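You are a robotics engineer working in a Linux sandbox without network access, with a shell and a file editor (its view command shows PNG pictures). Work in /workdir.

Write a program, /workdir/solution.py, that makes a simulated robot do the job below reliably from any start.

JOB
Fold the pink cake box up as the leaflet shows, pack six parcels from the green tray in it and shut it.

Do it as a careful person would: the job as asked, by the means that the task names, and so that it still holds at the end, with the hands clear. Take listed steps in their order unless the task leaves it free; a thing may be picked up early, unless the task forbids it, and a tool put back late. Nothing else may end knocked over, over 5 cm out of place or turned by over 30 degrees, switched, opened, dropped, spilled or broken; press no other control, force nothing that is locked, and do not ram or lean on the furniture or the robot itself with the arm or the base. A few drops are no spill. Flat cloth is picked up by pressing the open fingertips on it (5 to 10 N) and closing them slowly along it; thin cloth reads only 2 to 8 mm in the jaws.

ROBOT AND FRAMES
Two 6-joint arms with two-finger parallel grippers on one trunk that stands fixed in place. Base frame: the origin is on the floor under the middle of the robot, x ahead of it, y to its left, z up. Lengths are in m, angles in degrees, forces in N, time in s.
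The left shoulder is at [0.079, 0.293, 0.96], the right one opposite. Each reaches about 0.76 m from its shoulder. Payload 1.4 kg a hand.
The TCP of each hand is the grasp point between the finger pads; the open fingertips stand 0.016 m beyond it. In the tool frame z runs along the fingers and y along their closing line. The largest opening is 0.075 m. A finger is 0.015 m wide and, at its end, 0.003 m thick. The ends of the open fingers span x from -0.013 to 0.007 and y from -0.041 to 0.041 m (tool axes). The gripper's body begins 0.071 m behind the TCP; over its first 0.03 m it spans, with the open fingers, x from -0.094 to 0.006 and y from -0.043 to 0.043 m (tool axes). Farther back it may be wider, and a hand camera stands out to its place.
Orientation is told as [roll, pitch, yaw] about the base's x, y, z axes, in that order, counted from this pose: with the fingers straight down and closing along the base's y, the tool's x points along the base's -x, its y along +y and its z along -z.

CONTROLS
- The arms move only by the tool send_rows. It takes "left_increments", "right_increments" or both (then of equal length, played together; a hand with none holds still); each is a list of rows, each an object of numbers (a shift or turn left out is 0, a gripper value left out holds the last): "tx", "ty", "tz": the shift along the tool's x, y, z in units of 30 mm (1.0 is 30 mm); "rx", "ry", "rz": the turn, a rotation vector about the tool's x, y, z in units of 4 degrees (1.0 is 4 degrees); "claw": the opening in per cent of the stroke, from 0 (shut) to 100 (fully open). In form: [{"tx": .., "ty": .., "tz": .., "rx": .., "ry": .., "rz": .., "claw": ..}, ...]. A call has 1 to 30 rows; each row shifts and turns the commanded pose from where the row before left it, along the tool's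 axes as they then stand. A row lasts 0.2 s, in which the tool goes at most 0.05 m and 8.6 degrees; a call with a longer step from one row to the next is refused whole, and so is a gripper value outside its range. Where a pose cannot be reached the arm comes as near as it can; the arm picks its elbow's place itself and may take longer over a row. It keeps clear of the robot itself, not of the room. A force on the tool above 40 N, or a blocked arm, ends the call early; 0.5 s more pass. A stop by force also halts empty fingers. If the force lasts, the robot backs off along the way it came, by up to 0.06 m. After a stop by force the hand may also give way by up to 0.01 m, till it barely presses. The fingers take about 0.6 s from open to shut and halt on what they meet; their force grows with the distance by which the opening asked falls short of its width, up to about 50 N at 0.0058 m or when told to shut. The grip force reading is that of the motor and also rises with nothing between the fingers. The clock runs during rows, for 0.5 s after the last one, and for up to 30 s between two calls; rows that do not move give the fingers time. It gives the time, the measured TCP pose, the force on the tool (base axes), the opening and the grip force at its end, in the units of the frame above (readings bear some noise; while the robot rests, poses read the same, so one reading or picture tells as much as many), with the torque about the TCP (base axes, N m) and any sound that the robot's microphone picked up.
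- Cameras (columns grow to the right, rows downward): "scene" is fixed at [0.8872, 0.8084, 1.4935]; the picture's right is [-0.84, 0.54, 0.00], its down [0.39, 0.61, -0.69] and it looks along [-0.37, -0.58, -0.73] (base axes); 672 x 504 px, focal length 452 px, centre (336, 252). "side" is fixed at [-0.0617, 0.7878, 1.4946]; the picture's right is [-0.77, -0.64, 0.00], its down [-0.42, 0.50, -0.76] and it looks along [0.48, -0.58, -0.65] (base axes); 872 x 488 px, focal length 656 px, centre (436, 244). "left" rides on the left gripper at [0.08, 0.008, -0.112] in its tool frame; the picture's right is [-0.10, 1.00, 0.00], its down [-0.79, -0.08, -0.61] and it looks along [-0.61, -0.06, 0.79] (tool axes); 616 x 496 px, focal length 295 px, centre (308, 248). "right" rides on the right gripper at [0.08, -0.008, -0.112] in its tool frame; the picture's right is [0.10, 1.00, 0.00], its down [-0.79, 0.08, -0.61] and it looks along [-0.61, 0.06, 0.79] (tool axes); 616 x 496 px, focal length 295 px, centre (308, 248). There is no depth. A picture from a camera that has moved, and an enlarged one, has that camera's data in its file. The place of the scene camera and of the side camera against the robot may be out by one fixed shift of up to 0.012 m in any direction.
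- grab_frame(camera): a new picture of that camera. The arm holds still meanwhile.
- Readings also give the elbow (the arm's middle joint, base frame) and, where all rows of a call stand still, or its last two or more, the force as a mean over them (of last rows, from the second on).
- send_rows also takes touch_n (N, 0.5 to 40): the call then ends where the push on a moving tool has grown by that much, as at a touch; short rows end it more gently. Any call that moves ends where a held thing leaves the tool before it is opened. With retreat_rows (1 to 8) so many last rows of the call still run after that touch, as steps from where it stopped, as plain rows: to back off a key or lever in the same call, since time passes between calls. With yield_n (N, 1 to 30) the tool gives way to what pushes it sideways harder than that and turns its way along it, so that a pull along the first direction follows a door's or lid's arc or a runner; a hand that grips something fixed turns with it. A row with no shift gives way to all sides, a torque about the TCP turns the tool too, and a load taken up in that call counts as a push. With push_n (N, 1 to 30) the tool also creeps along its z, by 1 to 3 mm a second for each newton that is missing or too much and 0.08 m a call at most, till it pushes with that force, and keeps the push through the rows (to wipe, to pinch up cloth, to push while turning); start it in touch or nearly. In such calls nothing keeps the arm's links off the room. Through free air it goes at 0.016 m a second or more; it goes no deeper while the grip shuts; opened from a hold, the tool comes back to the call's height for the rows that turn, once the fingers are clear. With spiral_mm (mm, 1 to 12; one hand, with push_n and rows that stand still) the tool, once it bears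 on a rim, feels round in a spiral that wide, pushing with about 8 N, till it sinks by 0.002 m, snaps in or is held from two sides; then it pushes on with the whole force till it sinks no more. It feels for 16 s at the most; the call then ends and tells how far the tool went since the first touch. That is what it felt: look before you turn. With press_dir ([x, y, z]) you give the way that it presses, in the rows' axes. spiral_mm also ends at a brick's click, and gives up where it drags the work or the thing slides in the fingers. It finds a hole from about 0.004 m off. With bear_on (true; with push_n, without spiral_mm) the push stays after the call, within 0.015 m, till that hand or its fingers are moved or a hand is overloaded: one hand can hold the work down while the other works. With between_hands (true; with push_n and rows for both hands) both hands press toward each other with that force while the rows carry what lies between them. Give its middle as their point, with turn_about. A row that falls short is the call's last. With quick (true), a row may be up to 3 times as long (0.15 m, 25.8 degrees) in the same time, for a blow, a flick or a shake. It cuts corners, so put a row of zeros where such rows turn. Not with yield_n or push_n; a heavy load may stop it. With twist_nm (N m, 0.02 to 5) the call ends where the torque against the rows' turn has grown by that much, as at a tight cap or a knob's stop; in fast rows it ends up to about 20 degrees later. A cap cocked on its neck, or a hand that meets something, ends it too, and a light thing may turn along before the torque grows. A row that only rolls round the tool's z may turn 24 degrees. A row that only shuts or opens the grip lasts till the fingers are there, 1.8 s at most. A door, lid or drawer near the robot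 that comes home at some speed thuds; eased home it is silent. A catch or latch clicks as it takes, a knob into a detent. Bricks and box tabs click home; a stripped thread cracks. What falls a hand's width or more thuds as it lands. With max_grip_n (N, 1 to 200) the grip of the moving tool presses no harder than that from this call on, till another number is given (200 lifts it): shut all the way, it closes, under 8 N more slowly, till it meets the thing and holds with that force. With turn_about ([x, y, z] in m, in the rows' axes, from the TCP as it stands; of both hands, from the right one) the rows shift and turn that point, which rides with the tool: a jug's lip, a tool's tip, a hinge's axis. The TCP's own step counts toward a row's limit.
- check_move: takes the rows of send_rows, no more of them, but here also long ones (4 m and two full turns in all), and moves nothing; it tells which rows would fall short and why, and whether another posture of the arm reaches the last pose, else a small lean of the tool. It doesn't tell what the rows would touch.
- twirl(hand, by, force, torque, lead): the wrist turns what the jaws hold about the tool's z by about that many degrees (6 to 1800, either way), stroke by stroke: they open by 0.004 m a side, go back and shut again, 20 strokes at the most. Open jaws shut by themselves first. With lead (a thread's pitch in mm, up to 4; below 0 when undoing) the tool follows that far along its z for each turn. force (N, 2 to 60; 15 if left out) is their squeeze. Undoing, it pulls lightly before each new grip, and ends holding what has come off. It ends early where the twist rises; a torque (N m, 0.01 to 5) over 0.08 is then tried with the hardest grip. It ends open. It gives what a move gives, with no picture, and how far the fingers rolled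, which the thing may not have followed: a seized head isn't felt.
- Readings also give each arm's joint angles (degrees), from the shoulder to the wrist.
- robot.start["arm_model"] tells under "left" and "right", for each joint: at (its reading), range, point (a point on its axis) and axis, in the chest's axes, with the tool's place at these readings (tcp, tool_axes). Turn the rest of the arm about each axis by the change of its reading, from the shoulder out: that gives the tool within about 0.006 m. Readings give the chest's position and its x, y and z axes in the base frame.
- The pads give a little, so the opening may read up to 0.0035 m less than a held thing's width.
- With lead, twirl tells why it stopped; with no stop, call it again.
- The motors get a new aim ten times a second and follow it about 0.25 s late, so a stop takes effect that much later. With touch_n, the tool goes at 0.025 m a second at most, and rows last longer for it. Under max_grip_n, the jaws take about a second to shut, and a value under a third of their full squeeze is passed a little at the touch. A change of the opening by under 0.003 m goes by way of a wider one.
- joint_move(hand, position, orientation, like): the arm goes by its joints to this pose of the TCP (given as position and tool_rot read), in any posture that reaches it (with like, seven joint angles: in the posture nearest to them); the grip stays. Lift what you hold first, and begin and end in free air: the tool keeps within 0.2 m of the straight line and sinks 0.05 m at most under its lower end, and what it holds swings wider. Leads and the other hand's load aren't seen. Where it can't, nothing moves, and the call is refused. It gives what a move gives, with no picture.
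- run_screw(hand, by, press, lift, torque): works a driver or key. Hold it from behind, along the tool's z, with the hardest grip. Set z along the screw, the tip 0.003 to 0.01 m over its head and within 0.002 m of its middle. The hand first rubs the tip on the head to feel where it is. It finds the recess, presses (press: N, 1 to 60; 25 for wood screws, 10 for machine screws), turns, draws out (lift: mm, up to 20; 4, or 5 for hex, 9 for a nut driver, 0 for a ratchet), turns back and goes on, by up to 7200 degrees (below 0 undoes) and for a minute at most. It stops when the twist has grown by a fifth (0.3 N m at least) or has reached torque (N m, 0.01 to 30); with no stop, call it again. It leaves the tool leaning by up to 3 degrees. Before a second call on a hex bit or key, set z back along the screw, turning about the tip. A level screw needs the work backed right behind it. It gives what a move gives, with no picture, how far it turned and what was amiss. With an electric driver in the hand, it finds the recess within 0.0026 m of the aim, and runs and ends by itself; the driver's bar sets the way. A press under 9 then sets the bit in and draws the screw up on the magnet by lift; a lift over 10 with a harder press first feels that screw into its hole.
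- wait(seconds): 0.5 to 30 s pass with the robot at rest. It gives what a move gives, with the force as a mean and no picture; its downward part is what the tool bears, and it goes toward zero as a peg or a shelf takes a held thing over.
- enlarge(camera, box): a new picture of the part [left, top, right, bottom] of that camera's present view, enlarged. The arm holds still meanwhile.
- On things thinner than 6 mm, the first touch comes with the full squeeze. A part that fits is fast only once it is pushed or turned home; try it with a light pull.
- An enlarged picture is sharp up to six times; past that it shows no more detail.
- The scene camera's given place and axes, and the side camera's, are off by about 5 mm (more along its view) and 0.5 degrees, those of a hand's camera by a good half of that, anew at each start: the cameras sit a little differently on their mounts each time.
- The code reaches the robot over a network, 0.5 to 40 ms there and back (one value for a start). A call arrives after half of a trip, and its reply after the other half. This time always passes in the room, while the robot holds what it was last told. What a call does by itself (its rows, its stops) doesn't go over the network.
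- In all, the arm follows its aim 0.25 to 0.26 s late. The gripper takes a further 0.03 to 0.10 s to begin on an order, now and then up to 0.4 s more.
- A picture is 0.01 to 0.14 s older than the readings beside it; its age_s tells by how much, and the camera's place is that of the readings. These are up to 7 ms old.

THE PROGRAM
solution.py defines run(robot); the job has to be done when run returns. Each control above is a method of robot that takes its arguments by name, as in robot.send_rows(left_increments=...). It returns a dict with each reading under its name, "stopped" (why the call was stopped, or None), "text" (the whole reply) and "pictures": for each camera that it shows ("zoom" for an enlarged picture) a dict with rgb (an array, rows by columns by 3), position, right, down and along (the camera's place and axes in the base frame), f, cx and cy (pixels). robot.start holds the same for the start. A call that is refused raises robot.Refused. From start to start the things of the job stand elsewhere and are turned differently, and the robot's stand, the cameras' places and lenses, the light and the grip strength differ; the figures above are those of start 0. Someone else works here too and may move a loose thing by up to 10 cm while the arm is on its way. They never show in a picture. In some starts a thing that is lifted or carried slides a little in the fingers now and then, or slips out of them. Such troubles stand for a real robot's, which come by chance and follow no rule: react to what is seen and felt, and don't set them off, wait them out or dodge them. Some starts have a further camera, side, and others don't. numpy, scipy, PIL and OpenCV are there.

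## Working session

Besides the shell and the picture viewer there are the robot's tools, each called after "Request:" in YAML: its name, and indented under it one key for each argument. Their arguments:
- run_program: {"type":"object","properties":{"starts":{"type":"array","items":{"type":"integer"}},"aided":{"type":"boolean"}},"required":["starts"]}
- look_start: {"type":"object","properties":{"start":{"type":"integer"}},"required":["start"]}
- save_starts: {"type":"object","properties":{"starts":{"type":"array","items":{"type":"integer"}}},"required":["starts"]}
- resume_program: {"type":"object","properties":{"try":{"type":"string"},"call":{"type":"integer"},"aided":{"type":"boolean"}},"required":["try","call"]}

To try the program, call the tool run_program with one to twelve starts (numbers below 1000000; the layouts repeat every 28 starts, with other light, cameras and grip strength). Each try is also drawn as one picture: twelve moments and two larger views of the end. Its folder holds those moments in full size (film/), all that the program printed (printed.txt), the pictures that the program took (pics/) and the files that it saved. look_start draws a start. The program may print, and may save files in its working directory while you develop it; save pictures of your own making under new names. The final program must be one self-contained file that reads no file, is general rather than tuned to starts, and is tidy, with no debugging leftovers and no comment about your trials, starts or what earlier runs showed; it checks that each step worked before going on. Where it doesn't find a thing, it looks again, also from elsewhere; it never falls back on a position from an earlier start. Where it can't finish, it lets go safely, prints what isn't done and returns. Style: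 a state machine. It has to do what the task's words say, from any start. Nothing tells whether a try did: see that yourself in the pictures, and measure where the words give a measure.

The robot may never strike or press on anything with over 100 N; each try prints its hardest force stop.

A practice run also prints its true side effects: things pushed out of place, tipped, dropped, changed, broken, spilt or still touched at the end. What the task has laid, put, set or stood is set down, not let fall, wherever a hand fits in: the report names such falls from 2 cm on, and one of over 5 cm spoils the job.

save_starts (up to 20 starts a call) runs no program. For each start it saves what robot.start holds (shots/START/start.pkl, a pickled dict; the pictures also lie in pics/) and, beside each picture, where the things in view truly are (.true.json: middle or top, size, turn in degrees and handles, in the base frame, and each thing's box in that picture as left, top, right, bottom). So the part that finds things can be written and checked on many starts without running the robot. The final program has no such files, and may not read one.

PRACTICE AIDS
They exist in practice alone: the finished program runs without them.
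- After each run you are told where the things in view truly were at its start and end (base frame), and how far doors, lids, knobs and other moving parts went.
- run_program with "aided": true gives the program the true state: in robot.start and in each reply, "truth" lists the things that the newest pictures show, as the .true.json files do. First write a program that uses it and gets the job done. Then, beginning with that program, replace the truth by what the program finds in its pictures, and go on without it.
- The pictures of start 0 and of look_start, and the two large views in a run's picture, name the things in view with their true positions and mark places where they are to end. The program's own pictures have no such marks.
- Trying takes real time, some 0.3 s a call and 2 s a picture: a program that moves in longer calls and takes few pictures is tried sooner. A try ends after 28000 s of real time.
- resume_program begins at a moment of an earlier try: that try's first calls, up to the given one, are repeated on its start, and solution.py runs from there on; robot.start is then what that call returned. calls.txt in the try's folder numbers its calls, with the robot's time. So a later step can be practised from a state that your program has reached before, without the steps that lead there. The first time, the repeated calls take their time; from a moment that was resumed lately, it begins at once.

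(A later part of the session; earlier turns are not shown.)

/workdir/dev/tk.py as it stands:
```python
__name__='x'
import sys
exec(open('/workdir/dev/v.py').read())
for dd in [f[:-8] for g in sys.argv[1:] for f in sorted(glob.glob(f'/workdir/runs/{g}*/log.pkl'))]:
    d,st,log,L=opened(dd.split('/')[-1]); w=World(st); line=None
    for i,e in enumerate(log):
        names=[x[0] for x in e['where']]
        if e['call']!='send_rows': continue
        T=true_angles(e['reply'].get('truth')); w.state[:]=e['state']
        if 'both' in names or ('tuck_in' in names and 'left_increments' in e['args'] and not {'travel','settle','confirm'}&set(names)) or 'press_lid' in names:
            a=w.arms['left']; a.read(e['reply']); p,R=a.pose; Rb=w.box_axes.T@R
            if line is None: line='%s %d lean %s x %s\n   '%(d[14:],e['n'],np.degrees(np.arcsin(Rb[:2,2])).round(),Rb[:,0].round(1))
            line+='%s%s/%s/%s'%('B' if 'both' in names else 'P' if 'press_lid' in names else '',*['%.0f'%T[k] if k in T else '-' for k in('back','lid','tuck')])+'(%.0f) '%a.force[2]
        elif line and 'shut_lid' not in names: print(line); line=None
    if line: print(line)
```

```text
truly, at the start (base frame, m): pink cake box middle [0.491, 0.158, 0.721], turned 8.0 degrees; parcel middle [0.644, -0.219, 0.733], turned 70.0 degrees; pink cake box inside top [0.491, 0.16, 0.723], turned 8.0 degrees; parcel middle [0.494, -0.176, 0.733], turned 71.0 degrees; parcel middle [0.569, -0.198, 0.733], turned 79.0 degrees; parcel middle [0.543, -0.288, 0.733], turned 72.0 degrees; parcel middle [0.468, -0.267, 0.733], turned 76.0 degrees; parcel middle [0.618, -0.309, 0.733], turned 77.0 degrees; pink cake box left front ear middle [0.389, 0.03, 0.721], turned to -0.0 degrees (shut 90.0, open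 0.0); pink cake box left side middle [0.373, 0.141, 0.721], turned to 0.0 degrees (shut 90.0, open 0.0); pink cake box front wall middle [0.507, 0.048, 0.721], turned to -0.0 degrees (shut 90.0, open 0.0); pink cake box left back ear middle [0.358, 0.251, 0.721], turned to 0.0 degrees (shut 90.0, open 0.0); pink cake box wall top middle [0.511, 0.02, 0.721], turned to -0.0 degrees (shut 90.0, open 0.0); pink cake box inner wall middle [0.514, -0.007, 0.721], turned to -0.0 degrees (shut 90.0, open 0.0); pink cake box back wall middle [0.476, 0.268, 0.721], turned to -0.0 degrees (shut 90.0, open 0.0); pink cake box left lid wing middle [0.353, 0.361, 0.721], turned to 0.0 degrees (shut 90.0, open 0.0)
truly, at the end (base frame, m): pink cake box middle [0.457, 0.24, 0.721], turned -16.0 degrees; parcel middle [0.518, 0.264, 0.732], turned 74.0 degrees; pink cake box inside top [0.457, 0.242, 0.723], turned -16.0 degrees; parcel middle [0.418, 0.295, 0.732], turned 74.0 degrees; parcel middle [0.468, 0.278, 0.732], turned 73.0 degrees; parcel middle [0.498, 0.195, 0.732], turned -107.0 degrees; parcel middle [0.397, 0.224, 0.732], turned -107.0 degrees; parcel middle [0.448, 0.211, 0.732], turned -107.0 degrees; pink cake box left back ear middle [0.416, 0.339, 0.746], turned to 89.4 degrees (shut 90.0, open 0.0); pink cake box left lid wing middle [0.374, 0.27, 0.748], turned to 95.8 degrees (shut 90.0, open 0.0); pink cake box left side middle [0.366, 0.267, 0.746], turned to 89.7 degrees (shut 90.0, open 0.0); pink cake box back wall middle [0.482, 0.324, 0.746], turned to 87.6 degrees (shut 90.0, open 0.0); pink cake box lid middle [0.459, 0.247, 0.767], turned to 94.7 degrees (shut 90.0, open 0.0); pink cake box left front ear middle [0.371, 0.179, 0.746], turned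 to 89.6 degrees (shut 90.0, open 0.0); pink cake box wall top middle [0.433, 0.16, 0.771], turned to 87.4 degrees (shut 90.0, open 0.0); pink cake box right back ear middle [0.545, 0.301, 0.746], turned to 89.5 degrees (shut 90.0, open 0.0)
truly, parts that move: pink cake box left front ear turns from 90 (shut) to 0 (open) degrees: -0 at the start, -8.3 to 155.6 on the way, 89.6 at the end; pink cake box left side turns from 90 (shut) to 0 (open) degrees: 0 at the start, 0 to 140.1 on the way, 89.7 at the end; pink cake box front wall turns from 90 (shut) to 0 (open) degrees: -0 at the start, -1.4 to 90.6 on the way, 89.4 at the end; pink cake box left back ear turns from 90 (shut) to 0 (open) degrees: 0 at the start, -8.5 to 155.6 on the way, 89.4 at the end; pink cake box wall top turns from 90 (shut) to 0 (open) degrees: -0 at the start, -0.3 to 97.6 on the way, 87.4 at the end; pink cake box inner wall turns from 90 (shut) to 0 (open) degrees: -0 at the start, -0 to 109.7 on the way, 91.8 at the end; pink cake box back wall turns from 90 (shut) to 0 (open) degrees: -0 at the start, -0.4 to 90.5 on the way, 87.6 at the end; pink cake box left lid wing turns from 90 (shut) to 0 (open) degrees: 0 at the start, 0 to 161.5 on the way, 95.8 at the end
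755 END done t=1307 {}

start 97: the program ran to its end; ended at 1477 s after 803 calls; force stops 0; side effects: none; picture: runs/075_start97/film.png
truly, at the start (base frame, m): pink cake box middle [0.495, 0.188, 0.721], turned 33.0 degrees; parcel middle [0.588, -0.098, 0.733], turned 17.0 degrees; pink cake box inside top [0.494, 0.189, 0.723], turned 33.0 degrees; parcel middle [0.615, -0.171, 0.733], turned 25.0 degrees; parcel middle [0.5, -0.131, 0.733], turned 22.0 degrees; parcel middle [0.554, -0.277, 0.733], turned 23.0 degrees; parcel middle [0.527, -0.204, 0.733], turned 18.0 degrees; parcel middle [0.642, -0.245, 0.733], turned 16.0 degrees; pink cake box left side middle [0.395, 0.123, 0.721], turned to 0.0 degrees (shut 90.0, open 0.0); pink cake box left back ear middle [0.335, 0.216, 0.721], turned to 0.0 degrees (shut 90.0, open 0.0); pink cake box left front ear middle [0.456, 0.029, 0.721], turned to -0.0 degrees (shut 90.0, open 0.0); pink cake box back wall middle [0.435, 0.281, 0.721], turned to -0.0 degrees (shut 90.0, open 0.0); pink cake box front wall middle [0.555, 0.094, 0.721], turned to -0.0 degrees (shut 90.0, open 0.0); pink cake box left lid wing middle [0.284, 0.314, 0.721], turned to 0.0 degrees (shut 90.0, open 0.0); pink cake box wall top middle [0.57, 0.071, 0.721], turned to -0.0 degrees (shut 90.0, open 0.0); pink cake box inner wall middle [0.585, 0.048, 0.721], turned to -0.0 degrees (shut 90.0, open 0.0)
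truly, at the end (base frame, m): pink cake box middle [0.415, 0.215, 0.721], turned -11.0 degrees; parcel middle [0.425, 0.102, 0.756], turned 24.0 degrees; pink cake box inside top [0.416, 0.217, 0.723], turned -11.0 degrees; parcel middle [0.615, -0.171, 0.733], turned 25.0 degrees; parcel middle [0.5, -0.131, 0.733], turned 22.0 degrees; parcel middle [0.554, -0.277, 0.733], turned 23.0 degrees; parcel middle [0.527, -0.204, 0.733], turned 18.0 degrees; parcel middle [0.642, -0.245, 0.733], turned 16.0 degrees; pink cake box left lid wing middle [0.361, 0.406, 0.822], turned to 91.8 degrees (shut 90.0, open 0.0); pink cake box lid flap middle [0.462, 0.453, 0.877], turned to 67.2 degrees (shut 90.0, open 0.0); pink cake box lid middle [0.451, 0.398, 0.806], turned to -0.2 degrees (shut 90.0, open 0.0); pink cake box left back ear middle [0.365, 0.31, 0.746], turned to 89.1 degrees (shut 90.0, open 0.0); pink cake box left side middle [0.322, 0.233, 0.746], turned to 88.9 degrees (shut 90.0, open 0.0); pink cake box back wall middle [0.436, 0.318, 0.737], turned to 40.2 degrees (shut 90.0, open 0.0); pink cake box right lid wing middle [0.537, 0.371, 0.822], turned to 91.2 degrees (shut 90.0, open 0.0); pink cake box right back ear middle [0.498, 0.284, 0.746], turned to 89.3 degrees (shut 90.0, open 0.0)
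truly, parts that move: pink cake box left side turns from 90 (shut) to 0 (open) degrees: 0 at the start, 0 to 145.3 on the way, 88.9 at the end; pink cake box left back ear turns from 90 (shut) to 0 (open) degrees: 0 at the start, -20.9 to 156 on the way, 89.1 at the end; pink cake box left front ear turns from 90 (shut) to 0 (open) degrees: -0 at the start, -20.6 to 155.6 on the way, 89.6 at the end; pink cake box back wall turns from 90 (shut) to 0 (open) degrees: -0 at the start, -0.4 to 41 on the way, 40.2 at the end; pink cake box front wall turns from 90 (shut) to 0 (open) degrees: -0 at the start, -1.2 to 90.6 on the way, 89.4 at the end; pink cake box left lid wing turns from 90 (shut) to 0 (open) degrees: 0 at the start, 0 to 156.7 on the way, 91.8 at the end; pink cake box wall top turns from 90 (shut) to 0 (open) degrees: -0 at the start, -0.3 to 98.6 on the way, 85 at the end; pink cake box inner wall turns from 90 (shut) to 0 (open) degrees: -0 at the start, -0 to 110.4 on the way, 94.1 at the end
803 END done t=1477 {'take': 7, 'put': 1}

start 98: the program ran to its end; ended at 1473 s after 900 calls; force stops 1, the hardest at 40 N; side effects: none; picture: runs/075_start98/film.png
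truly, at the start (base frame, m): pink cake box middle [0.518, 0.198, 0.721], turned 15.0 degrees; parcel middle [0.466, -0.211, 0.733], turned 103.0 degrees; pink cake box inside top [0.517, 0.2, 0.723], turned 15.0 degrees; parcel middle [0.391, -0.231, 0.733], turned 107.0 degrees; parcel middle [0.541, -0.19, 0.733], turned 108.0 degrees; parcel middle [0.441, -0.12, 0.733], turned 110.0 degrees; parcel middle [0.366, -0.141, 0.733], turned 102.0 degrees; parcel middle [0.516, -0.099, 0.733], turned 101.0 degrees; pink cake box left front ear middle [0.432, 0.059, 0.721], turned to -0.0 degrees (shut 90.0, open 0.0); pink cake box left side middle [0.402, 0.168, 0.721], turned to 0.0 degrees (shut 90.0, open 0.0); pink cake box left back ear middle [0.374, 0.275, 0.721], turned to 0.0 degrees (shut 90.0, open 0.0); pink cake box front wall middle [0.546, 0.091, 0.721], turned to -0.0 degrees (shut 90.0, open 0.0); pink cake box wall top middle [0.553, 0.064, 0.721], turned to -0.0 degrees (shut 90.0, open 0.0); pink cake box inner wall middle [0.561, 0.037, 0.721], turned to -0.0 degrees (shut 90.0, open 0.0); pink cake box back wall middle [0.489, 0.306, 0.721], turned to -0.0 degrees (shut 90.0, open 0.0); green tray middle [0.454, -0.165, 0.726], turned 105.0 degrees
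truly, at the end (base frame, m): pink cake box middle [0.427, 0.214, 0.721], turned -11.0 degrees; parcel middle [0.486, 0.245, 0.732], turned 79.0 degrees; pink cake box inside top [0.428, 0.215, 0.723], turned -11.0 degrees; parcel middle [0.383, 0.263, 0.732], turned 80.0 degrees; parcel middle [0.434, 0.255, 0.732], turned 80.0 degrees; parcel middle [0.476, 0.178, 0.732], turned 80.0 degrees; parcel middle [0.37, 0.196, 0.732], turned -100.0 degrees; parcel middle [0.424, 0.186, 0.732], turned 79.0 degrees; pink cake box left back ear middle [0.377, 0.308, 0.746], turned to 89.8 degrees (shut 90.0, open 0.0); pink cake box left lid wing middle [0.34, 0.235, 0.748], turned to 91.1 degrees (shut 90.0, open 0.0); pink cake box left side middle [0.334, 0.231, 0.746], turned to 89.6 degrees (shut 90.0, open 0.0); pink cake box back wall middle [0.444, 0.3, 0.746], turned to 88.1 degrees (shut 90.0, open 0.0); pink cake box lid middle [0.429, 0.22, 0.767], turned to 94.2 degrees (shut 90.0, open 0.0); pink cake box right back ear middle [0.509, 0.283, 0.746], turned to 90.3 degrees (shut 90.0, open 0.0); pink cake box left front ear middle [0.348, 0.144, 0.746], turned to 89.6 degrees (shut 90.0, open 0.0); pink cake box wall top middle [0.412, 0.132, 0.771], turned to 85.7 degrees (shut 90.0, open 0.0)
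truly, parts that move: pink cake box left front ear turns from 90 (shut) to 0 (open) degrees: -0 at the start, -23 to 155.6 on the way, 89.6 at the end; pink cake box left side turns from 90 (shut) to 0 (open) degrees: 0 at the start, 0 to 146.2 on the way, 89.6 at the end; pink cake box left back ear turns from 90 (shut) to 0 (open) degrees: 0 at the start, -23.4 to 155.5 on the way, 89.8 at the end; pink cake box front wall turns from 90 (shut) to 0 (open) degrees: -0 at the start, -1.2 to 90.6 on the way, 89.4 at the end; pink cake box wall top turns from 90 (shut) to 0 (open) degrees: -0 at the start, -0.3 to 98.5 on the way, 85.7 at the end; pink cake box inner wall turns from 90 (shut) to 0 (open) degrees: -0 at the start, -0.4 to 109.3 on the way, 93.4 at the end; pink cake box back wall turns from 90 (shut) to 0 (open) degrees: -0 at the start, -1.1 to 90.5 on the way, 88.1 at the end; pink cake box left lid wing turns from 90 (shut) to 0 (open) degrees: 0 at the start, 0 to 155.4 on the way, 91.1 at the end
900 END done t=1473 {'front': 1}

start 100: the program ran to its end; ended at 1293 s after 758 calls; force stops 0; side effects: none; picture: runs/075_start100/film.png
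truly, at the start (base frame, m): pink cake box middle [0.401, 0.187, 0.721], turned -23.0 degrees; parcel middle [0.551, -0.236, 0.733], turned -137.0 degrees; pink cake box inside top [0.402, 0.188, 0.723], turned -23.0 degrees; parcel middle [0.449, -0.118, 0.733], turned -136.0 degrees; parcel middle [0.428, -0.239, 0.733], turned -134.0 degrees; parcel middle [0.5, -0.177, 0.733], turned -141.0 degrees; parcel middle [0.377, -0.18, 0.733], turned -143.0 degrees; parcel middle [0.479, -0.298, 0.733], turned -142.0 degrees; pink cake box inner wall middle [0.337, 0.033, 0.721], turned to -0.0 degrees (shut 90.0, open 0.0); pink cake box wall top middle [0.348, 0.059, 0.721], turned to -0.0 degrees (shut 90.0, open 0.0); pink cake box left front ear middle [0.248, 0.129, 0.721], turned to -0.0 degrees (shut 90.0, open 0.0); pink cake box front wall middle [0.358, 0.084, 0.721], turned to -0.0 degrees (shut 90.0, open 0.0); pink cake box left side middle [0.292, 0.233, 0.721], turned to 0.0 degrees (shut 90.0, open 0.0); pink cake box right front ear middle [0.468, 0.037, 0.721], turned to -0.0 degrees (shut 90.0, open 0.0); pink cake box right side middle [0.511, 0.141, 0.721], turned to 0.0 degrees (shut 90.0, open 0.0); pink cake box left back ear middle [0.335, 0.335, 0.721], turned to 0.0 degrees (shut 90.0, open 0.0)
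truly, at the end (base frame, m): pink cake box middle [0.406, 0.213, 0.721], turned -10.0 degrees; parcel middle [0.466, 0.245, 0.732], turned -101.0 degrees; pink cake box inside top [0.406, 0.215, 0.723], turned -10.0 degrees; parcel middle [0.362, 0.264, 0.732], turned -100.0 degrees; parcel middle [0.412, 0.253, 0.732], turned -100.0 degrees; parcel middle [0.452, 0.176, 0.732], turned 81.0 degrees; parcel middle [0.349, 0.192, 0.732], turned 80.0 degrees; parcel middle [0.401, 0.184, 0.732], turned 80.0 degrees; pink cake box left back ear middle [0.354, 0.307, 0.746], turned to 89.4 degrees (shut 90.0, open 0.0); pink cake box back wall middle [0.421, 0.3, 0.746], turned to 87.6 degrees (shut 90.0, open 0.0); pink cake box left lid wing middle [0.319, 0.233, 0.749], turned to 92.0 degrees (shut 90.0, open 0.0); pink cake box left side middle [0.313, 0.229, 0.746], turned to 89.8 degrees (shut 90.0, open 0.0); pink cake box lid middle [0.407, 0.22, 0.768], turned to 94.3 degrees (shut 90.0, open 0.0); pink cake box right back ear middle [0.486, 0.284, 0.746], turned to 89.4 degrees (shut 90.0, open 0.0); pink cake box left front ear middle [0.328, 0.142, 0.746], turned to 89.6 degrees (shut 90.0, open 0.0); pink cake box wall top middle [0.392, 0.131, 0.771], turned to 84.9 degrees (shut 90.0, open 0.0)
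truly, parts that move: pink cake box inner wall turns from 90 (shut) to 0 (open) degrees: -0 at the start, -0.1 to 110.3 on the way, 94.2 at the end; pink cake box wall top turns from 90 (shut) to 0 (open) degrees: -0 at the start, -0.3 to 98.1 on the way, 84.9 at the end; pink cake box left front ear turns from 90 (shut) to 0 (open) degrees: -0 at the start, -25.2 to 155.6 on the way, 89.6 at the end; pink cake box front wall turns from 90 (shut) to 0 (open) degrees: -0 at the start, -1.5 to 90.6 on the way, 89.4 at the end; pink cake box left side turns from 90 (shut) to 0 (open) degrees: 0 at the start, 0 to 147 on the way, 89.8 at the end; pink cake box right front ear turns from 90 (shut) to 0 (open) degrees: -0 at the start, -42.2 to 156.1 on the way, 89.6 at the end; pink cake box right side turns from 90 (shut) to 0 (open) degrees: 0 at the start, 0 to 152.4 on the way, 89.5 at the end; pink cake box left back ear turns from 90 (shut) to 0 (open) degrees: 0 at the start, -25.5 to 156 on the way, 89.4 at the end
758 END done t=1293 {}

start 101: the program ran to its end; ended at 1613 s after 927 calls; force stops 0; side effects: parcel was let fall 3 cm into its place; picture: runs/075_start101/film.png
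truly, at the start (base frame, m): pink cake box middle [0.433, 0.171, 0.721], turned 10.0 degrees; parcel middle [0.439, -0.122, 0.733], turned 53.0 degrees; pink cake box inside top [0.432, 0.173, 0.723], turned 10.0 degrees; parcel middle [0.568, -0.21, 0.733], turned 52.0 degrees; parcel middle [0.503, -0.166, 0.733], turned 61.0 degrees; parcel middle [0.451, -0.244, 0.733], turned 54.0 degrees; parcel middle [0.515, -0.287, 0.733], turned 59.0 degrees; parcel middle [0.386, -0.2, 0.733], turned 58.0 degrees; pink cake box left front ear middle [0.336, 0.039, 0.721], turned to -0.0 degrees (shut 90.0, open 0.0); pink cake box left side middle [0.315, 0.149, 0.721], turned to 0.0 degrees (shut 90.0, open 0.0); pink cake box front wall middle [0.453, 0.062, 0.721], turned to -0.0 degrees (shut 90.0, open 0.0); pink cake box wall top middle [0.458, 0.034, 0.721], turned to -0.0 degrees (shut 90.0, open 0.0); pink cake box inner wall middle [0.463, 0.007, 0.721], turned to -0.0 degrees (shut 90.0, open 0.0); pink cake box left back ear middle [0.295, 0.258, 0.721], turned to 0.0 degrees (shut 90.0, open 0.0); pink cake box back wall middle [0.412, 0.281, 0.721], turned to -0.0 degrees (shut 90.0, open 0.0); pink cake box right front ear middle [0.57, 0.082, 0.721], turned to -0.0 degrees (shut 90.0, open 0.0)
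truly, at the end (base frame, m): pink cake box middle [0.4, 0.213, 0.721], turned -7.0 degrees; parcel middle [0.456, 0.247, 0.732], turned 82.0 degrees; pink cake box inside top [0.4, 0.214, 0.723], turned -7.0 degrees; parcel middle [0.356, 0.26, 0.732], turned 82.0 degrees; parcel middle [0.405, 0.253, 0.732], turned 82.0 degrees; parcel middle [0.447, 0.177, 0.732], turned -98.0 degrees; parcel middle [0.345, 0.191, 0.732], turned -97.0 degrees; parcel middle [0.369, 0.105, 0.752], turned 84.0 degrees; pink cake box left lid wing middle [0.336, 0.398, 0.824], turned to 96.2 degrees (shut 90.0, open 0.0); pink cake box lid flap middle [0.431, 0.451, 0.88], turned to 66.7 degrees (shut 90.0, open 0.0); pink cake box lid middle [0.424, 0.396, 0.807], turned to 0.0 degrees (shut 90.0, open 0.0); pink cake box left back ear middle [0.344, 0.304, 0.746], turned to 88.9 degrees (shut 90.0, open 0.0); pink cake box right lid wing middle [0.512, 0.375, 0.824], turned to 90.0 degrees (shut 90.0, open 0.0); pink cake box back wall middle [0.414, 0.317, 0.738], turned to 41.1 degrees (shut 90.0, open 0.0); pink cake box left side middle [0.306, 0.225, 0.746], turned to 88.9 degrees (shut 90.0, open 0.0); pink cake box right back ear middle [0.478, 0.287, 0.746], turned to 89.9 degrees (shut 90.0, open 0.0)
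truly, parts that move: pink cake box left front ear turns from 90 (shut) to 0 (open) degrees: -0 at the start, -27.8 to 156 on the way, 89.6 at the end; pink cake box left side turns from 90 (shut) to 0 (open) degrees: 0 at the start, 0 to 148.2 on the way, 88.9 at the end; pink cake box front wall turns from 90 (shut) to 0 (open) degrees: -0 at the start, -1.6 to 90.5 on the way, 89.4 at the end; pink cake box wall top turns from 90 (shut) to 0 (open) degrees: -0 at the start, -0.2 to 97.8 on the way, 83.8 at the end; pink cake box inner wall turns from 90 (shut) to 0 (open) degrees: -0 at the start, -0 to 109.9 on the way, 95.3 at the end; pink cake box left back ear turns from 90 (shut) to 0 (open) degrees: 0 at the start, -28 to 155.4 on the way, 88.9 at the end; pink cake box back wall turns from 90 (shut) to 0 (open) degrees: -0 at the start, -0.3 to 41.2 on the way, 41.1 at the end; pink cake box right front ear turns from 90 (shut) to 0 (open) degrees: -0 at the start, -28.7 to 156.6 on the way, 89.6 at the end
927 END done t=1613 {'lid_flaps': 1, 'put': 1, 'take': 7}

start 102: the program ran to its end; ended at 1412 s after 831 calls; force stops 1, the hardest at 40 N; side effects: none; picture: runs/075_start102/film.png
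truly, at the start (base frame, m): pink cake box middle [0.433, 0.112, 0.721], turned 5.0 degrees; parcel middle [0.474, -0.32, 0.733], turned 89.0 degrees; pink cake box inside top [0.433, 0.114, 0.723], turned 5.0 degrees; parcel middle [0.481, -0.227, 0.733], turned 82.0 degrees; parcel middle [0.396, -0.315, 0.733], turned 84.0 degrees; parcel middle [0.403, -0.221, 0.733], turned 91.0 degrees; parcel middle [0.318, -0.309, 0.733], turned 88.0 degrees; parcel middle [0.325, -0.215, 0.733], turned 83.0 degrees; pink cake box left side middle [0.315, 0.102, 0.721], turned to 0.0 degrees (shut 90.0, open 0.0); pink cake box left front ear middle [0.324, -0.01, 0.721], turned to -0.0 degrees (shut 90.0, open 0.0); green tray middle [0.399, -0.268, 0.726], turned 86.0 degrees; pink cake box front wall middle [0.443, 0.001, 0.721], turned to -0.0 degrees (shut 90.0, open 0.0); pink cake box wall top middle [0.445, -0.026, 0.721], turned to -0.0 degrees (shut 90.0, open 0.0); pink cake box left back ear middle [0.305, 0.212, 0.721], turned to 0.0 degrees (shut 90.0, open 0.0); pink cake box inner wall middle [0.448, -0.054, 0.721], turned to -0.0 degrees (shut 90.0, open 0.0); pink cake box back wall middle [0.424, 0.223, 0.721], turned to -0.0 degrees (shut 90.0, open 0.0)
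truly, at the end (base frame, m): pink cake box middle [0.418, 0.22, 0.721], turned -9.0 degrees; parcel middle [0.48, 0.251, 0.732], turned 82.0 degrees; pink cake box inside top [0.418, 0.222, 0.723], turned -9.0 degrees; parcel middle [0.372, 0.267, 0.732], turned 81.0 degrees; parcel middle [0.426, 0.259, 0.732], turned 81.0 degrees; parcel middle [0.464, 0.183, 0.732], turned -99.0 degrees; parcel middle [0.362, 0.2, 0.732], turned 81.0 degrees; parcel middle [0.414, 0.191, 0.732], turned -98.0 degrees; pink cake box left back ear middle [0.364, 0.313, 0.746], turned to 89.7 degrees (shut 90.0, open 0.0); pink cake box back wall middle [0.431, 0.307, 0.746], turned to 87.6 degrees (shut 90.0, open 0.0); pink cake box left lid wing middle [0.331, 0.238, 0.749], turned to 95.6 degrees (shut 90.0, open 0.0); pink cake box left side middle [0.324, 0.235, 0.746], turned to 89.5 degrees (shut 90.0, open 0.0); green tray middle [0.399, -0.268, 0.726], turned 86.0 degrees; pink cake box lid middle [0.419, 0.227, 0.768], turned to 94.2 degrees (shut 90.0, open 0.0); pink cake box right back ear middle [0.497, 0.292, 0.746], turned to 89.7 degrees (shut 90.0, open 0.0); pink cake box left front ear middle [0.341, 0.148, 0.746], turned to 89.6 degrees (shut 90.0, open 0.0)
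truly, parts that move: pink cake box left side turns from 90 (shut) to 0 (open) degrees: 0 at the start, 0 to 144.6 on the way, 89.5 at the end; pink cake box left front ear turns from 90 (shut) to 0 (open) degrees: -0 at the start, -18.9 to 156.3 on the way, 89.6 at the end; pink cake box front wall turns from 90 (shut) to 0 (open) degrees: -0 at the start, -2.7 to 90.6 on the way, 89.5 at the end; pink cake box wall top turns from 90 (shut) to 0 (open) degrees: -0 at the start, -0.3 to 97.5 on the way, 80.1 at the end; pink cake box left back ear turns from 90 (shut) to 0 (open) degrees: 0 at the start, -19.3 to 155 on the way, 89.7 at the end; pink cake box inner wall turns from 90 (shut) to 0 (open) degrees: -0 at the start, -0.1 to 109.9 on the way, 99 at the end; pink cake box back wall turns from 90 (shut) to 0 (open) degrees: -0 at the start, -0.2 to 90.5 on the way, 87.6 at the end; pink cake box right side turns from 90 (shut) to 0 (open) degrees: 0 at the start, 0 to 150.1 on the way, 88.8 at the end
831 END done t=1412 {'put': 1}

start 103: the program ran to its end; ended at 1410 s after 823 calls; force stops 0; side effects: none; picture: runs/075_start103/film.png
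truly, at the start (base frame, m): pink cake box middle [0.469, 0.139, 0.721], turned -3.0 degrees; parcel middle [0.508, -0.167, 0.733], turned 36.0 degrees; pink cake box inside top [0.469, 0.141, 0.723], turned -3.0 degrees; parcel middle [0.484, -0.287, 0.733], turned 37.0 degrees; parcel middle [0.533, -0.347, 0.733], turned 42.0 degrees; parcel middle [0.435, -0.226, 0.733], turned 41.0 degrees; parcel middle [0.606, -0.288, 0.733], turned 35.0 degrees; parcel middle [0.557, -0.228, 0.733], turned 44.0 degrees; pink cake box left front ear middle [0.344, 0.032, 0.721], turned to -0.0 degrees (shut 90.0, open 0.0); pink cake box left side middle [0.35, 0.145, 0.721], turned to 0.0 degrees (shut 90.0, open 0.0); pink cake box front wall middle [0.463, 0.028, 0.721], turned to -0.0 degrees (shut 90.0, open 0.0); pink cake box wall top middle [0.462, 0.0, 0.721], turned to -0.0 degrees (shut 90.0, open 0.0); pink cake box inner wall middle [0.461, -0.027, 0.721], turned to -0.0 degrees (shut 90.0, open 0.0); pink cake box left back ear middle [0.355, 0.255, 0.721], turned to 0.0 degrees (shut 90.0, open 0.0); pink cake box back wall middle [0.474, 0.25, 0.721], turned to -0.0 degrees (shut 90.0, open 0.0); pink cake box right front ear middle [0.582, 0.021, 0.721], turned to -0.0 degrees (shut 90.0, open 0.0)
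truly, at the end (base frame, m): pink cake box middle [0.413, 0.222, 0.721], turned -10.0 degrees; parcel middle [0.473, 0.254, 0.732], turned 79.0 degrees; pink cake box inside top [0.413, 0.223, 0.723], turned -10.0 degrees; parcel middle [0.37, 0.27, 0.732], turned 79.0 degrees; parcel middle [0.423, 0.261, 0.732], turned 79.0 degrees; parcel middle [0.461, 0.185, 0.732], turned -101.0 degrees; parcel middle [0.359, 0.205, 0.732], turned -100.0 degrees; parcel middle [0.408, 0.194, 0.732], turned -101.0 degrees; pink cake box left back ear middle [0.362, 0.316, 0.746], turned to 89.4 degrees (shut 90.0, open 0.0); pink cake box back wall middle [0.428, 0.308, 0.746], turned to 87.7 degrees (shut 90.0, open 0.0); pink cake box left lid wing middle [0.327, 0.242, 0.748], turned to 95.3 degrees (shut 90.0, open 0.0); pink cake box left side middle [0.32, 0.239, 0.746], turned to 89.6 degrees (shut 90.0, open 0.0); pink cake box lid middle [0.414, 0.229, 0.767], turned to 94.6 degrees (shut 90.0, open 0.0); pink cake box right back ear middle [0.494, 0.292, 0.746], turned to 89.8 degrees (shut 90.0, open 0.0); pink cake box left front ear middle [0.334, 0.151, 0.746], turned to 89.6 degrees (shut 90.0, open 0.0); pink cake box wall top middle [0.398, 0.14, 0.771], turned to 84.6 degrees (shut 90.0, open 0.0)
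truly, parts that move: pink cake box left front ear turns from 90 (shut) to 0 (open) degrees: -0 at the start, -27.2 to 155.6 on the way, 89.6 at the end; pink cake box left side turns from 90 (shut) to 0 (open) degrees: 0 at the start, 0 to 147.7 on the way, 89.6 at the end; pink cake box front wall turns from 90 (shut) to 0 (open) degrees: -0 at the start, -2.2 to 90.6 on the way, 89.4 at the end; pink cake box wall top turns from 90 (shut) to 0 (open) degrees: -0 at the start, -0.3 to 97.4 on the way, 84.6 at the end; pink cake box inner wall turns from 90 (shut) to 0 (open) degrees: -0 at the start, -0 to 108.6 on the way, 94.6 at the end; pink cake box left back ear turns from 90 (shut) to 0 (open) degrees: 0 at the start, -27.6 to 155.7 on the way, 89.4 at the end; pink cake box back wall turns from 90 (shut) to 0 (open) degrees: -0 at the start, -0.4 to 90.5 on the way, 87.7 at the end; pink cake box right front ear turns from 90 (shut) to 0 (open) degrees: -0 at the start, -28.1 to 156.6 on the way, 89.6 at the end
823 END done t=1410 {'ears': 1}

start 104: the program ran to its end; ended at 1415 s after 816 calls; force stops 0; side effects: none; picture: runs/075_start104/film.png
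truly, at the start (base frame, m): pink cake box middle [0.45, 0.181, 0.721], turned 6.0 degrees; parcel middle [0.48, -0.282, 0.733], turned -132.0 degrees; pink cake box inside top [0.45, 0.183, 0.723], turned 6.0 degrees; parcel middle [0.42, -0.232, 0.733], turned -124.0 degrees; parcel middle [0.359, -0.183, 0.733], turned -133.0 degrees; parcel middle [0.479, -0.159, 0.733], turned -131.0 degrees; parcel middle [0.54, -0.209, 0.733], turned -127.0 degrees; parcel middle [0.419, -0.11, 0.733], turned -126.0 degrees; pink cake box left front ear middle [0.343, 0.057, 0.721], turned to -0.0 degrees (shut 90.0, open 0.0); pink cake box left side middle [0.332, 0.169, 0.721], turned to 0.0 degrees (shut 90.0, open 0.0); pink cake box front wall middle [0.462, 0.07, 0.721], turned to -0.0 degrees (shut 90.0, open 0.0); pink cake box wall top middle [0.465, 0.043, 0.721], turned to -0.0 degrees (shut 90.0, open 0.0); pink cake box inner wall middle [0.467, 0.015, 0.721], turned to -0.0 degrees (shut 90.0, open 0.0); pink cake box left back ear middle [0.32, 0.279, 0.721], turned to 0.0 degrees (shut 90.0, open 0.0); green tray middle [0.449, -0.196, 0.726], turned -129.0 degrees; pink cake box back wall middle [0.438, 0.292, 0.721], turned to -0.0 degrees (shut 90.0, open 0.0)
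truly, at the end (base frame, m): pink cake box middle [0.42, 0.207, 0.721], turned -8.0 degrees; parcel middle [0.479, 0.24, 0.732], turned -98.0 degrees; pink cake box inside top [0.42, 0.209, 0.723], turned -8.0 degrees; parcel middle [0.374, 0.256, 0.732], turned -99.0 degrees; parcel middle [0.425, 0.246, 0.732], turned -99.0 degrees; parcel middle [0.467, 0.17, 0.732], turned 82.0 degrees; parcel middle [0.364, 0.186, 0.732], turned 81.0 degrees; parcel middle [0.416, 0.18, 0.732], turned 82.0 degrees; pink cake box left back ear middle [0.365, 0.299, 0.746], turned to 89.6 degrees (shut 90.0, open 0.0); pink cake box back wall middle [0.432, 0.294, 0.746], turned to 87.6 degrees (shut 90.0, open 0.0); pink cake box left lid wing middle [0.333, 0.224, 0.749], turned to 94.5 degrees (shut 90.0, open 0.0); pink cake box left side middle [0.326, 0.221, 0.746], turned to 89.6 degrees (shut 90.0, open 0.0); pink cake box lid middle [0.421, 0.214, 0.768], turned to 94.3 degrees (shut 90.0, open 0.0); pink cake box right back ear middle [0.498, 0.28, 0.746], turned to 89.7 degrees (shut 90.0, open 0.0); pink cake box left front ear middle [0.343, 0.134, 0.746], turned to 89.6 degrees (shut 90.0, open 0.0); green tray middle [0.449, -0.196, 0.726], turned -129.0 degrees
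truly, parts that move: pink cake box left front ear turns from 90 (shut) to 0 (open) degrees: -0 at the start, -18.9 to 156.1 on the way, 89.6 at the end; pink cake box left side turns from 90 (shut) to 0 (open) degrees: 0 at the start, 0 to 144.6 on the way, 89.6 at the end; pink cake box front wall turns from 90 (shut) to 0 (open) degrees: -0 at the start, -1.2 to 90.6 on the way, 89.4 at the end; pink cake box wall top turns from 90 (shut) to 0 (open) degrees: -0 at the start, -0.3 to 98.5 on the way, 83.7 at the end; pink cake box inner wall turns from 90 (shut) to 0 (open) degrees: -0 at the start, -0 to 110.5 on the way, 95.5 at the end; pink cake box left back ear turns from 90 (shut) to 0 (open) degrees: 0 at the start, -19.3 to 155.6 on the way, 89.6 at the end; pink cake box back wall turns from 90 (shut) to 0 (open) degrees: -0 at the start, -0.4 to 90.5 on the way, 87.6 at the end; pink cake box right front ear turns from 90 (shut) to 0 (open) degrees: -0 at the start, -27.5 to 156.4 on the way, 89.6 at the end
816 END done t=1415 {'lid_flaps': 1, 'take': 1}

start 106: the program ran to its end; ended at 1455 s after 852 calls; force stops 1, the hardest at 40 N; side effects: none; picture: runs/075_start106/film.png
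truly, at the start (base frame, m): pink cake box middle [0.524, 0.177, 0.721], turned -20.0 degrees; parcel middle [0.499, -0.109, 0.733], turned 25.0 degrees; pink cake box inside top [0.524, 0.179, 0.723], turned -20.0 degrees; parcel middle [0.571, -0.247, 0.733], turned 24.0 degrees; parcel middle [0.452, -0.222, 0.733], turned 26.0 degrees; parcel middle [0.415, -0.152, 0.733], turned 30.0 degrees; parcel middle [0.535, -0.178, 0.733], turned 33.0 degrees; parcel middle [0.488, -0.291, 0.733], turned 31.0 degrees; pink cake box left front ear middle [0.374, 0.112, 0.721], turned to -0.0 degrees (shut 90.0, open 0.0); pink cake box left side middle [0.411, 0.218, 0.721], turned to 0.0 degrees (shut 90.0, open 0.0); pink cake box inner wall middle [0.467, 0.021, 0.721], turned to -0.0 degrees (shut 90.0, open 0.0); pink cake box wall top middle [0.477, 0.046, 0.721], turned to -0.0 degrees (shut 90.0, open 0.0); pink cake box front wall middle [0.486, 0.073, 0.721], turned to -0.0 degrees (shut 90.0, open 0.0); pink cake box left back ear middle [0.449, 0.322, 0.721], turned to 0.0 degrees (shut 90.0, open 0.0); pink cake box right front ear middle [0.598, 0.031, 0.721], turned to -0.0 degrees (shut 90.0, open 0.0)
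truly, at the end (base frame, m): pink cake box middle [0.404, 0.225, 0.721], turned -9.0 degrees; parcel middle [0.461, 0.258, 0.732], turned 81.0 degrees; pink cake box inside top [0.405, 0.226, 0.723], turned -9.0 degrees; parcel middle [0.358, 0.275, 0.732], turned 80.0 degrees; parcel middle [0.412, 0.268, 0.732], turned 80.0 degrees; parcel middle [0.45, 0.189, 0.732], turned -101.0 degrees; parcel middle [0.349, 0.205, 0.732], turned -99.0 degrees; parcel middle [0.398, 0.197, 0.732], turned -99.0 degrees; pink cake box left back ear middle [0.352, 0.318, 0.746], turned to 89.4 degrees (shut 90.0, open 0.0); pink cake box back wall middle [0.419, 0.311, 0.746], turned to 87.6 degrees (shut 90.0, open 0.0); pink cake box left lid wing middle [0.318, 0.244, 0.748], turned to 93.3 degrees (shut 90.0, open 0.0); pink cake box left side middle [0.311, 0.24, 0.746], turned to 89.9 degrees (shut 90.0, open 0.0); pink cake box lid middle [0.406, 0.232, 0.767], turned to 94.7 degrees (shut 90.0, open 0.0); pink cake box right back ear middle [0.484, 0.296, 0.746], turned to 89.7 degrees (shut 90.0, open 0.0); pink cake box left front ear middle [0.326, 0.153, 0.746], turned to 89.6 degrees (shut 90.0, open 0.0); pink cake box wall top middle [0.391, 0.142, 0.771], turned to 80.3 degrees (shut 90.0, open 0.0)
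truly, parts that move: pink cake box left front ear turns from 90 (shut) to 0 (open) degrees: -0 at the start, -28.9 to 155.7 on the way, 89.6 at the end; pink cake box left side turns from 90 (shut) to 0 (open) degrees: 0 at the start, 0 to 148.6 on the way, 89.9 at the end; pink cake box inner wall turns from 90 (shut) to 0 (open) degrees: -0 at the start, -0.1 to 109.9 on the way, 98.7 at the end; pink cake box wall top turns from 90 (shut) to 0 (open) degrees: -0 at the start, -0.3 to 98.2 on the way, 80.3 at the end; pink cake box front wall turns from 90 (shut) to 0 (open) degrees: -0 at the start, -0.8 to 90.5 on the way, 89.5 at the end; pink cake box left back ear turns from 90 (shut) to 0 (open) degrees: 0 at the start, -29.5 to 155.6 on the way, 89.4 at the end; pink cake box right front ear turns from 90 (shut) to 0 (open) degrees: -0 at the start, -34.5 to 155.9 on the way, 89.6 at the end; pink cake box back wall turns from 90 (shut) to 0 (open) degrees: -0 at the start, -0.2 to 90.5 on the way, 87.6 at the end
852 END done t=1455 {}
```

```bash
cd /workdir; for d in runs/075_start*; do echo == $d; grep "!!\|OUT OF\|END\|STOP" $d/log.txt | cut -c1-170; done; timeout 300 python3 dev/tk.py 075
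```

```text
== runs/075_start100
123 STOP nip<raise_side<far_side stopped in row 11 (left hand): the held thing left the tool; the comma
758 END done t=1293
== runs/075_start101
136 STOP nip<raise_side<far_side stopped in row 11 (left hand): the held thing left the tool; the comma
410 !! Trying to fold the lid's flaps: the box is not where it was
718 STOP travel<put_parcel<put stopped in row 11 (left hand): the held thing left the tool; the comma
718 !! Trying to pack the parcels: the left hand was stopped on its way (stopped in row 11 (left hand): the held thing left the tool; the commanded pose is now the measur
757 !! Trying to pack the parcels: a parcel is not where it was
783 !! Trying to pack the parcels: a parcel is not where it was
809 !! Trying to pack the parcels: a parcel is not where it was
835 !! Trying to pack the parcels: a parcel is not where it was
861 !! Trying to pack the parcels: a parcel is not where it was
898 !! Trying to pack the parcels: a parcel is not where it was
924 !! Trying to pack the parcels: a parcel is not where it was
924 !! Not done: pack the parcels, shut the lid
927 END done t=1613
== runs/075_start102
58 STOP nip<raise_side<near_side stopped in row 10 (left hand): the held thing left the tool; the comma
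120 STOP nip<raise_side<far_side stopped in row 21 (left hand): the force on the tool passed its limit 
136 STOP nip<raise_side<far_side stopped in row 11 (left hand): the held thing left the tool; the comma
339 STOP travel<begin<press_rim<latch stopped in row 3 (left hand): the held thing left the tool; the comman
559 STOP travel<put_parcel<put stopped in row 8 (right hand): the held thing left the tool; the comma
559 !! Trying to pack the parcels: the right hand was stopped on its way (stopped in row 8 (right hand): the held thing left the tool; the commanded pose is now the measu
831 END done t=1412
== runs/075_start103
240 !! Trying to fold the ears in: the jaws have missed the near back ear
322 STOP roll_front<latch stopped in row 3 (left hand): the held thing left the tool; the comman
331 STOP press_rim<latch stopped in row 3 (left hand): the held thing left the tool; the comman
823 END done t=1410
== runs/075_start104
315 STOP line<settle<begin<press_rim<latch stopped in row 2 (left hand): the held thing left the tool; the comman
428 STOP nip<fold_flap<lid_flaps stopped in row 11 (left hand): the held thing left the tool; the comma
429 STOP nip<fold_flap<lid_flaps stopped in row 1 (left hand): the held thing left the tool; the comman
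436 !! Trying to fold the lid's flaps: the box is not where it was
559 !! Trying to pack the parcels: a parcel is not where it was
816 END done t=1415
== runs/075_start106
164 STOP nip<raise_side<far_side stopped in row 7 (left hand): the force on the tool passed its limit a
468 STOP nip<fold_flap<lid_flaps stopped in row 1 (left hand): the held thing left the tool; the comman
852 END done t=1455
== runs/075_start107
119 STOP nip<raise_side<far_side stopped in row 10 (left hand): the held thing left the tool; the comma
291 STOP unpin<roll_front<latch stopped in row 5 (right hand): the held thing left the tool; the comma
333 !! Trying to lock the inner wall: the tabs are not in their slots
372 STOP roll_front<latch stopped in row 3 (left hand): the held thing left the tool; the comman
634 !! Trying to pack the parcels: a parcel is not where it was
651 !! Trying to pack the parcels: a parcel is not where it was
668 !! Trying to pack the parcels: a parcel is not where it was
685 !! Trying to pack the parcels: a parcel is not where it was
702 !! Trying to pack the parcels: a parcel is not where it was
724 !! Trying to pack the parcels: the right hand cannot reach [ 0.68 -0.04  0.81]
741 !! Trying to pack the parcels: a parcel is not where it was
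741 !! Not done: pack the parcels, shut the lid
744 END done t=1322
== runs/075_start110
198 OUT OF REACH travel<park<crease_wall<raise_side<far_s
218 !! Trying to fold the ears in: the right hand cannot reach [0.45 0.12 0.78]
220 OUT OF REACH let_go<recover
354 STOP roll_front<latch stopped in row 3 (left hand): the held thing left the tool; the comman
355 STOP roll_front<latch stopped in row 3 (left hand): the held thing left the tool; the comman
679 STOP take_parcel<take stopped in row 4 (left hand): the held thing left the tool; the comman
679 !! Trying to pack the parcels: a parcel was missed or slipped
881 END done t=1528
== runs/075_start91
97 STOP nip<raise_side<far_side stopped in row 21 (left hand): the force on the tool passed its limit 
113 STOP nip<raise_side<far_side stopped in row 1 (left hand): the force on the tool passed its limit a
141 STOP nip<raise_side<far_side stopped in row 8 (left hand): the force on the tool passed its limit a
172 !! Trying to fold the ears in: the near front ear is out of reach
175 !! Trying to fold the ears in: the near front ear is out of reach
188 !! Trying to fold the ears in: the near front ear is out of reach
221 OUT OF REACH travel<pin<turn_ear<ears
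225 OUT OF REACH pin<turn_ear<ears
236 OUT OF REACH unpin<turn_ear<ears
269 !! Trying to fold the ears in: the jaws have missed the near back ear
285 !! Trying to fold the ears in: the jaws have missed the near wall
298 !! Trying to fold the ears in: the jaws have missed the near wall
310 !! Trying to fold the ears in: the jaws have missed the near wall
310 !! Not done: fold the ears in, fold the front wall, lock the inner wall, fold the lid's flaps, fold the back wall, pack the parcels, shut the lid
313 END done t=544
== runs/075_start92
120 STOP nip<raise_side<far_side stopped in row 11 (left hand): the held thing left the tool; the comma
281 STOP roll_front<latch stopped in row 3 (right hand): the held thing left the tool; the comma
324 STOP nip<fold_flap<lid_flaps stopped in row 2 (left hand): the force on the tool passed its limit a
755 END done t=1307
== runs/075_start97
135 STOP nip<raise_side<far_side stopped in row 1 (left hand): the held thing left the tool; the comman
301 STOP roll_front<latch stopped in row 3 (left hand): the held thing left the tool; the comman
313 STOP press_rim<latch stopped in row 1 (left hand): the held thing left the tool; the comman
344 STOP nip<fold_flap<lid_flaps stopped in row 1 (left hand): the held thing left the tool; the comman
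540 !! Trying to pack the parcels: a parcel was missed or slipped
576 STOP travel<put_parcel<put stopped in row 9 (left hand): the held thing left the tool; the comman
576 !! Trying to pack the parcels: the left hand was stopped on its way (stopped in row 9 (left hand): the held thing left the tool; the commanded pose is now the measure
615 !! Trying to pack the parcels: a parcel is not where it was
652 !! Trying to pack the parcels: a parcel is not where it was
689 !! Trying to pack the parcels: a parcel is not where it was
726 !! Trying to pack the parcels: a parcel is not where it was
763 !! Trying to pack the parcels: a parcel is not where it was
800 !! Trying to pack the parcels: a parcel is not where it was
800 !! Not done: pack the parcels, shut the lid
803 END done t=1477
== runs/075_start98
59 STOP nip<raise_side<near_side stopped in row 11 (left hand): the held thing left the tool; the comma
151 STOP nip<raise_side<far_side stopped in row 5 (left hand): the force on the tool passed its limit a
312 !! Trying to fold the front wall: the front does not stay up
900 END done t=1473
075_start100 736 lean [ 29. -19.] x [-0.8  0.1 -0.5]
   -/11/68(1) -/54/68(3) 90/62/68(4) B90/62/68(4) B90/65/77(3) B89/66/97(4) B88/66/106(3) B86/74/108(6) B86/80/109(5) B87/85/109(8) P88/94/-(6) P88/94/-(9) P88/94/85(-2) 
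075_start102 809 lean [ 29. -19.] x [-0.8  0.1 -0.5]
   -/18/68(1) -/50/68(4) 90/57/68(4) B90/58/75(2) B90/60/87(4) B89/62/102(5) B88/62/111(5) B87/69/113(5) B87/75/114(5) B86/82/112(7) P87/92/-(5) P88/94/-(5) P88/94/86(-1) 
075_start103 801 lean [ 24. -19.] x [-0.9  0.1 -0.5]
   -/11/66(1) -/53/66(3) 90/60/66(4) B90/61/67(3) B90/63/82(2) B88/66/98(4) B86/68/106(4) B85/74/108(6) B86/79/111(5) B87/84/108(7) P88/94/-(3) P88/94/-(6) P88/95/85(-2) 
075_start104 794 lean [ 24. -19.] x [-0.9 -0.1 -0.4]
   -/17/66(1) -/50/66(4) 90/57/66(3) B90/58/75(2) B90/60/89(1) B89/62/104(5) B87/63/114(4) B86/69/114(5) B86/76/114(4) B86/81/114(7) P88/93/-(4) P88/94/-(5) P88/94/85(-2) 
075_start106 830 lean [ 29. -19.] x [-0.8  0.1 -0.5]
   -/11/68(0) -/54/67(4) 90/62/67(3) B90/62/67(3) B90/63/79(2) B88/66/94(4) B87/68/104(6) B86/74/105(5) B86/79/107(7) B87/84/100(9) P88/95/-(5) P88/95/-(12) P88/95/85(-2) 
075_start110 859 lean [ 24. -19.] x [-0.9 -0.1 -0.4]
   -/11/66(1) -/53/65(3) 90/60/65(4) B90/60/66(2) B90/62/79(3) B89/63/96(5) B88/65/104(5) B86/71/104(5) B86/77/106(6) B87/82/99(7) P88/93/-(4) P88/94/-(3) P88/94/85(-2) 
075_start92 733 lean [ 39. -15.] x [-0.8 -0.1 -0.6]
   -/12/65(-1) -/51/65(4) 90/59/65(4) B90/60/70(2) B90/62/84(3) B88/64/103(6) B87/66/109(8) B86/73/109(7) B86/79/112(4) B87/85/110(8) P88/95/-(5) P88/95/-(9) P88/95/85(-1) 
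075_start98 878 lean [ 24. -19.] x [-0.9  0.1 -0.5]
   -/11/67(1) -/52/67(3) 90/60/67(3) B90/60/67(3) B90/62/80(2) B88/65/94(4) B88/65/104(5) B86/72/105(6) B86/78/106(6) B87/83/103(9) P88/94/-(5) P88/94/-(8) P88/94/86(-1) 
```

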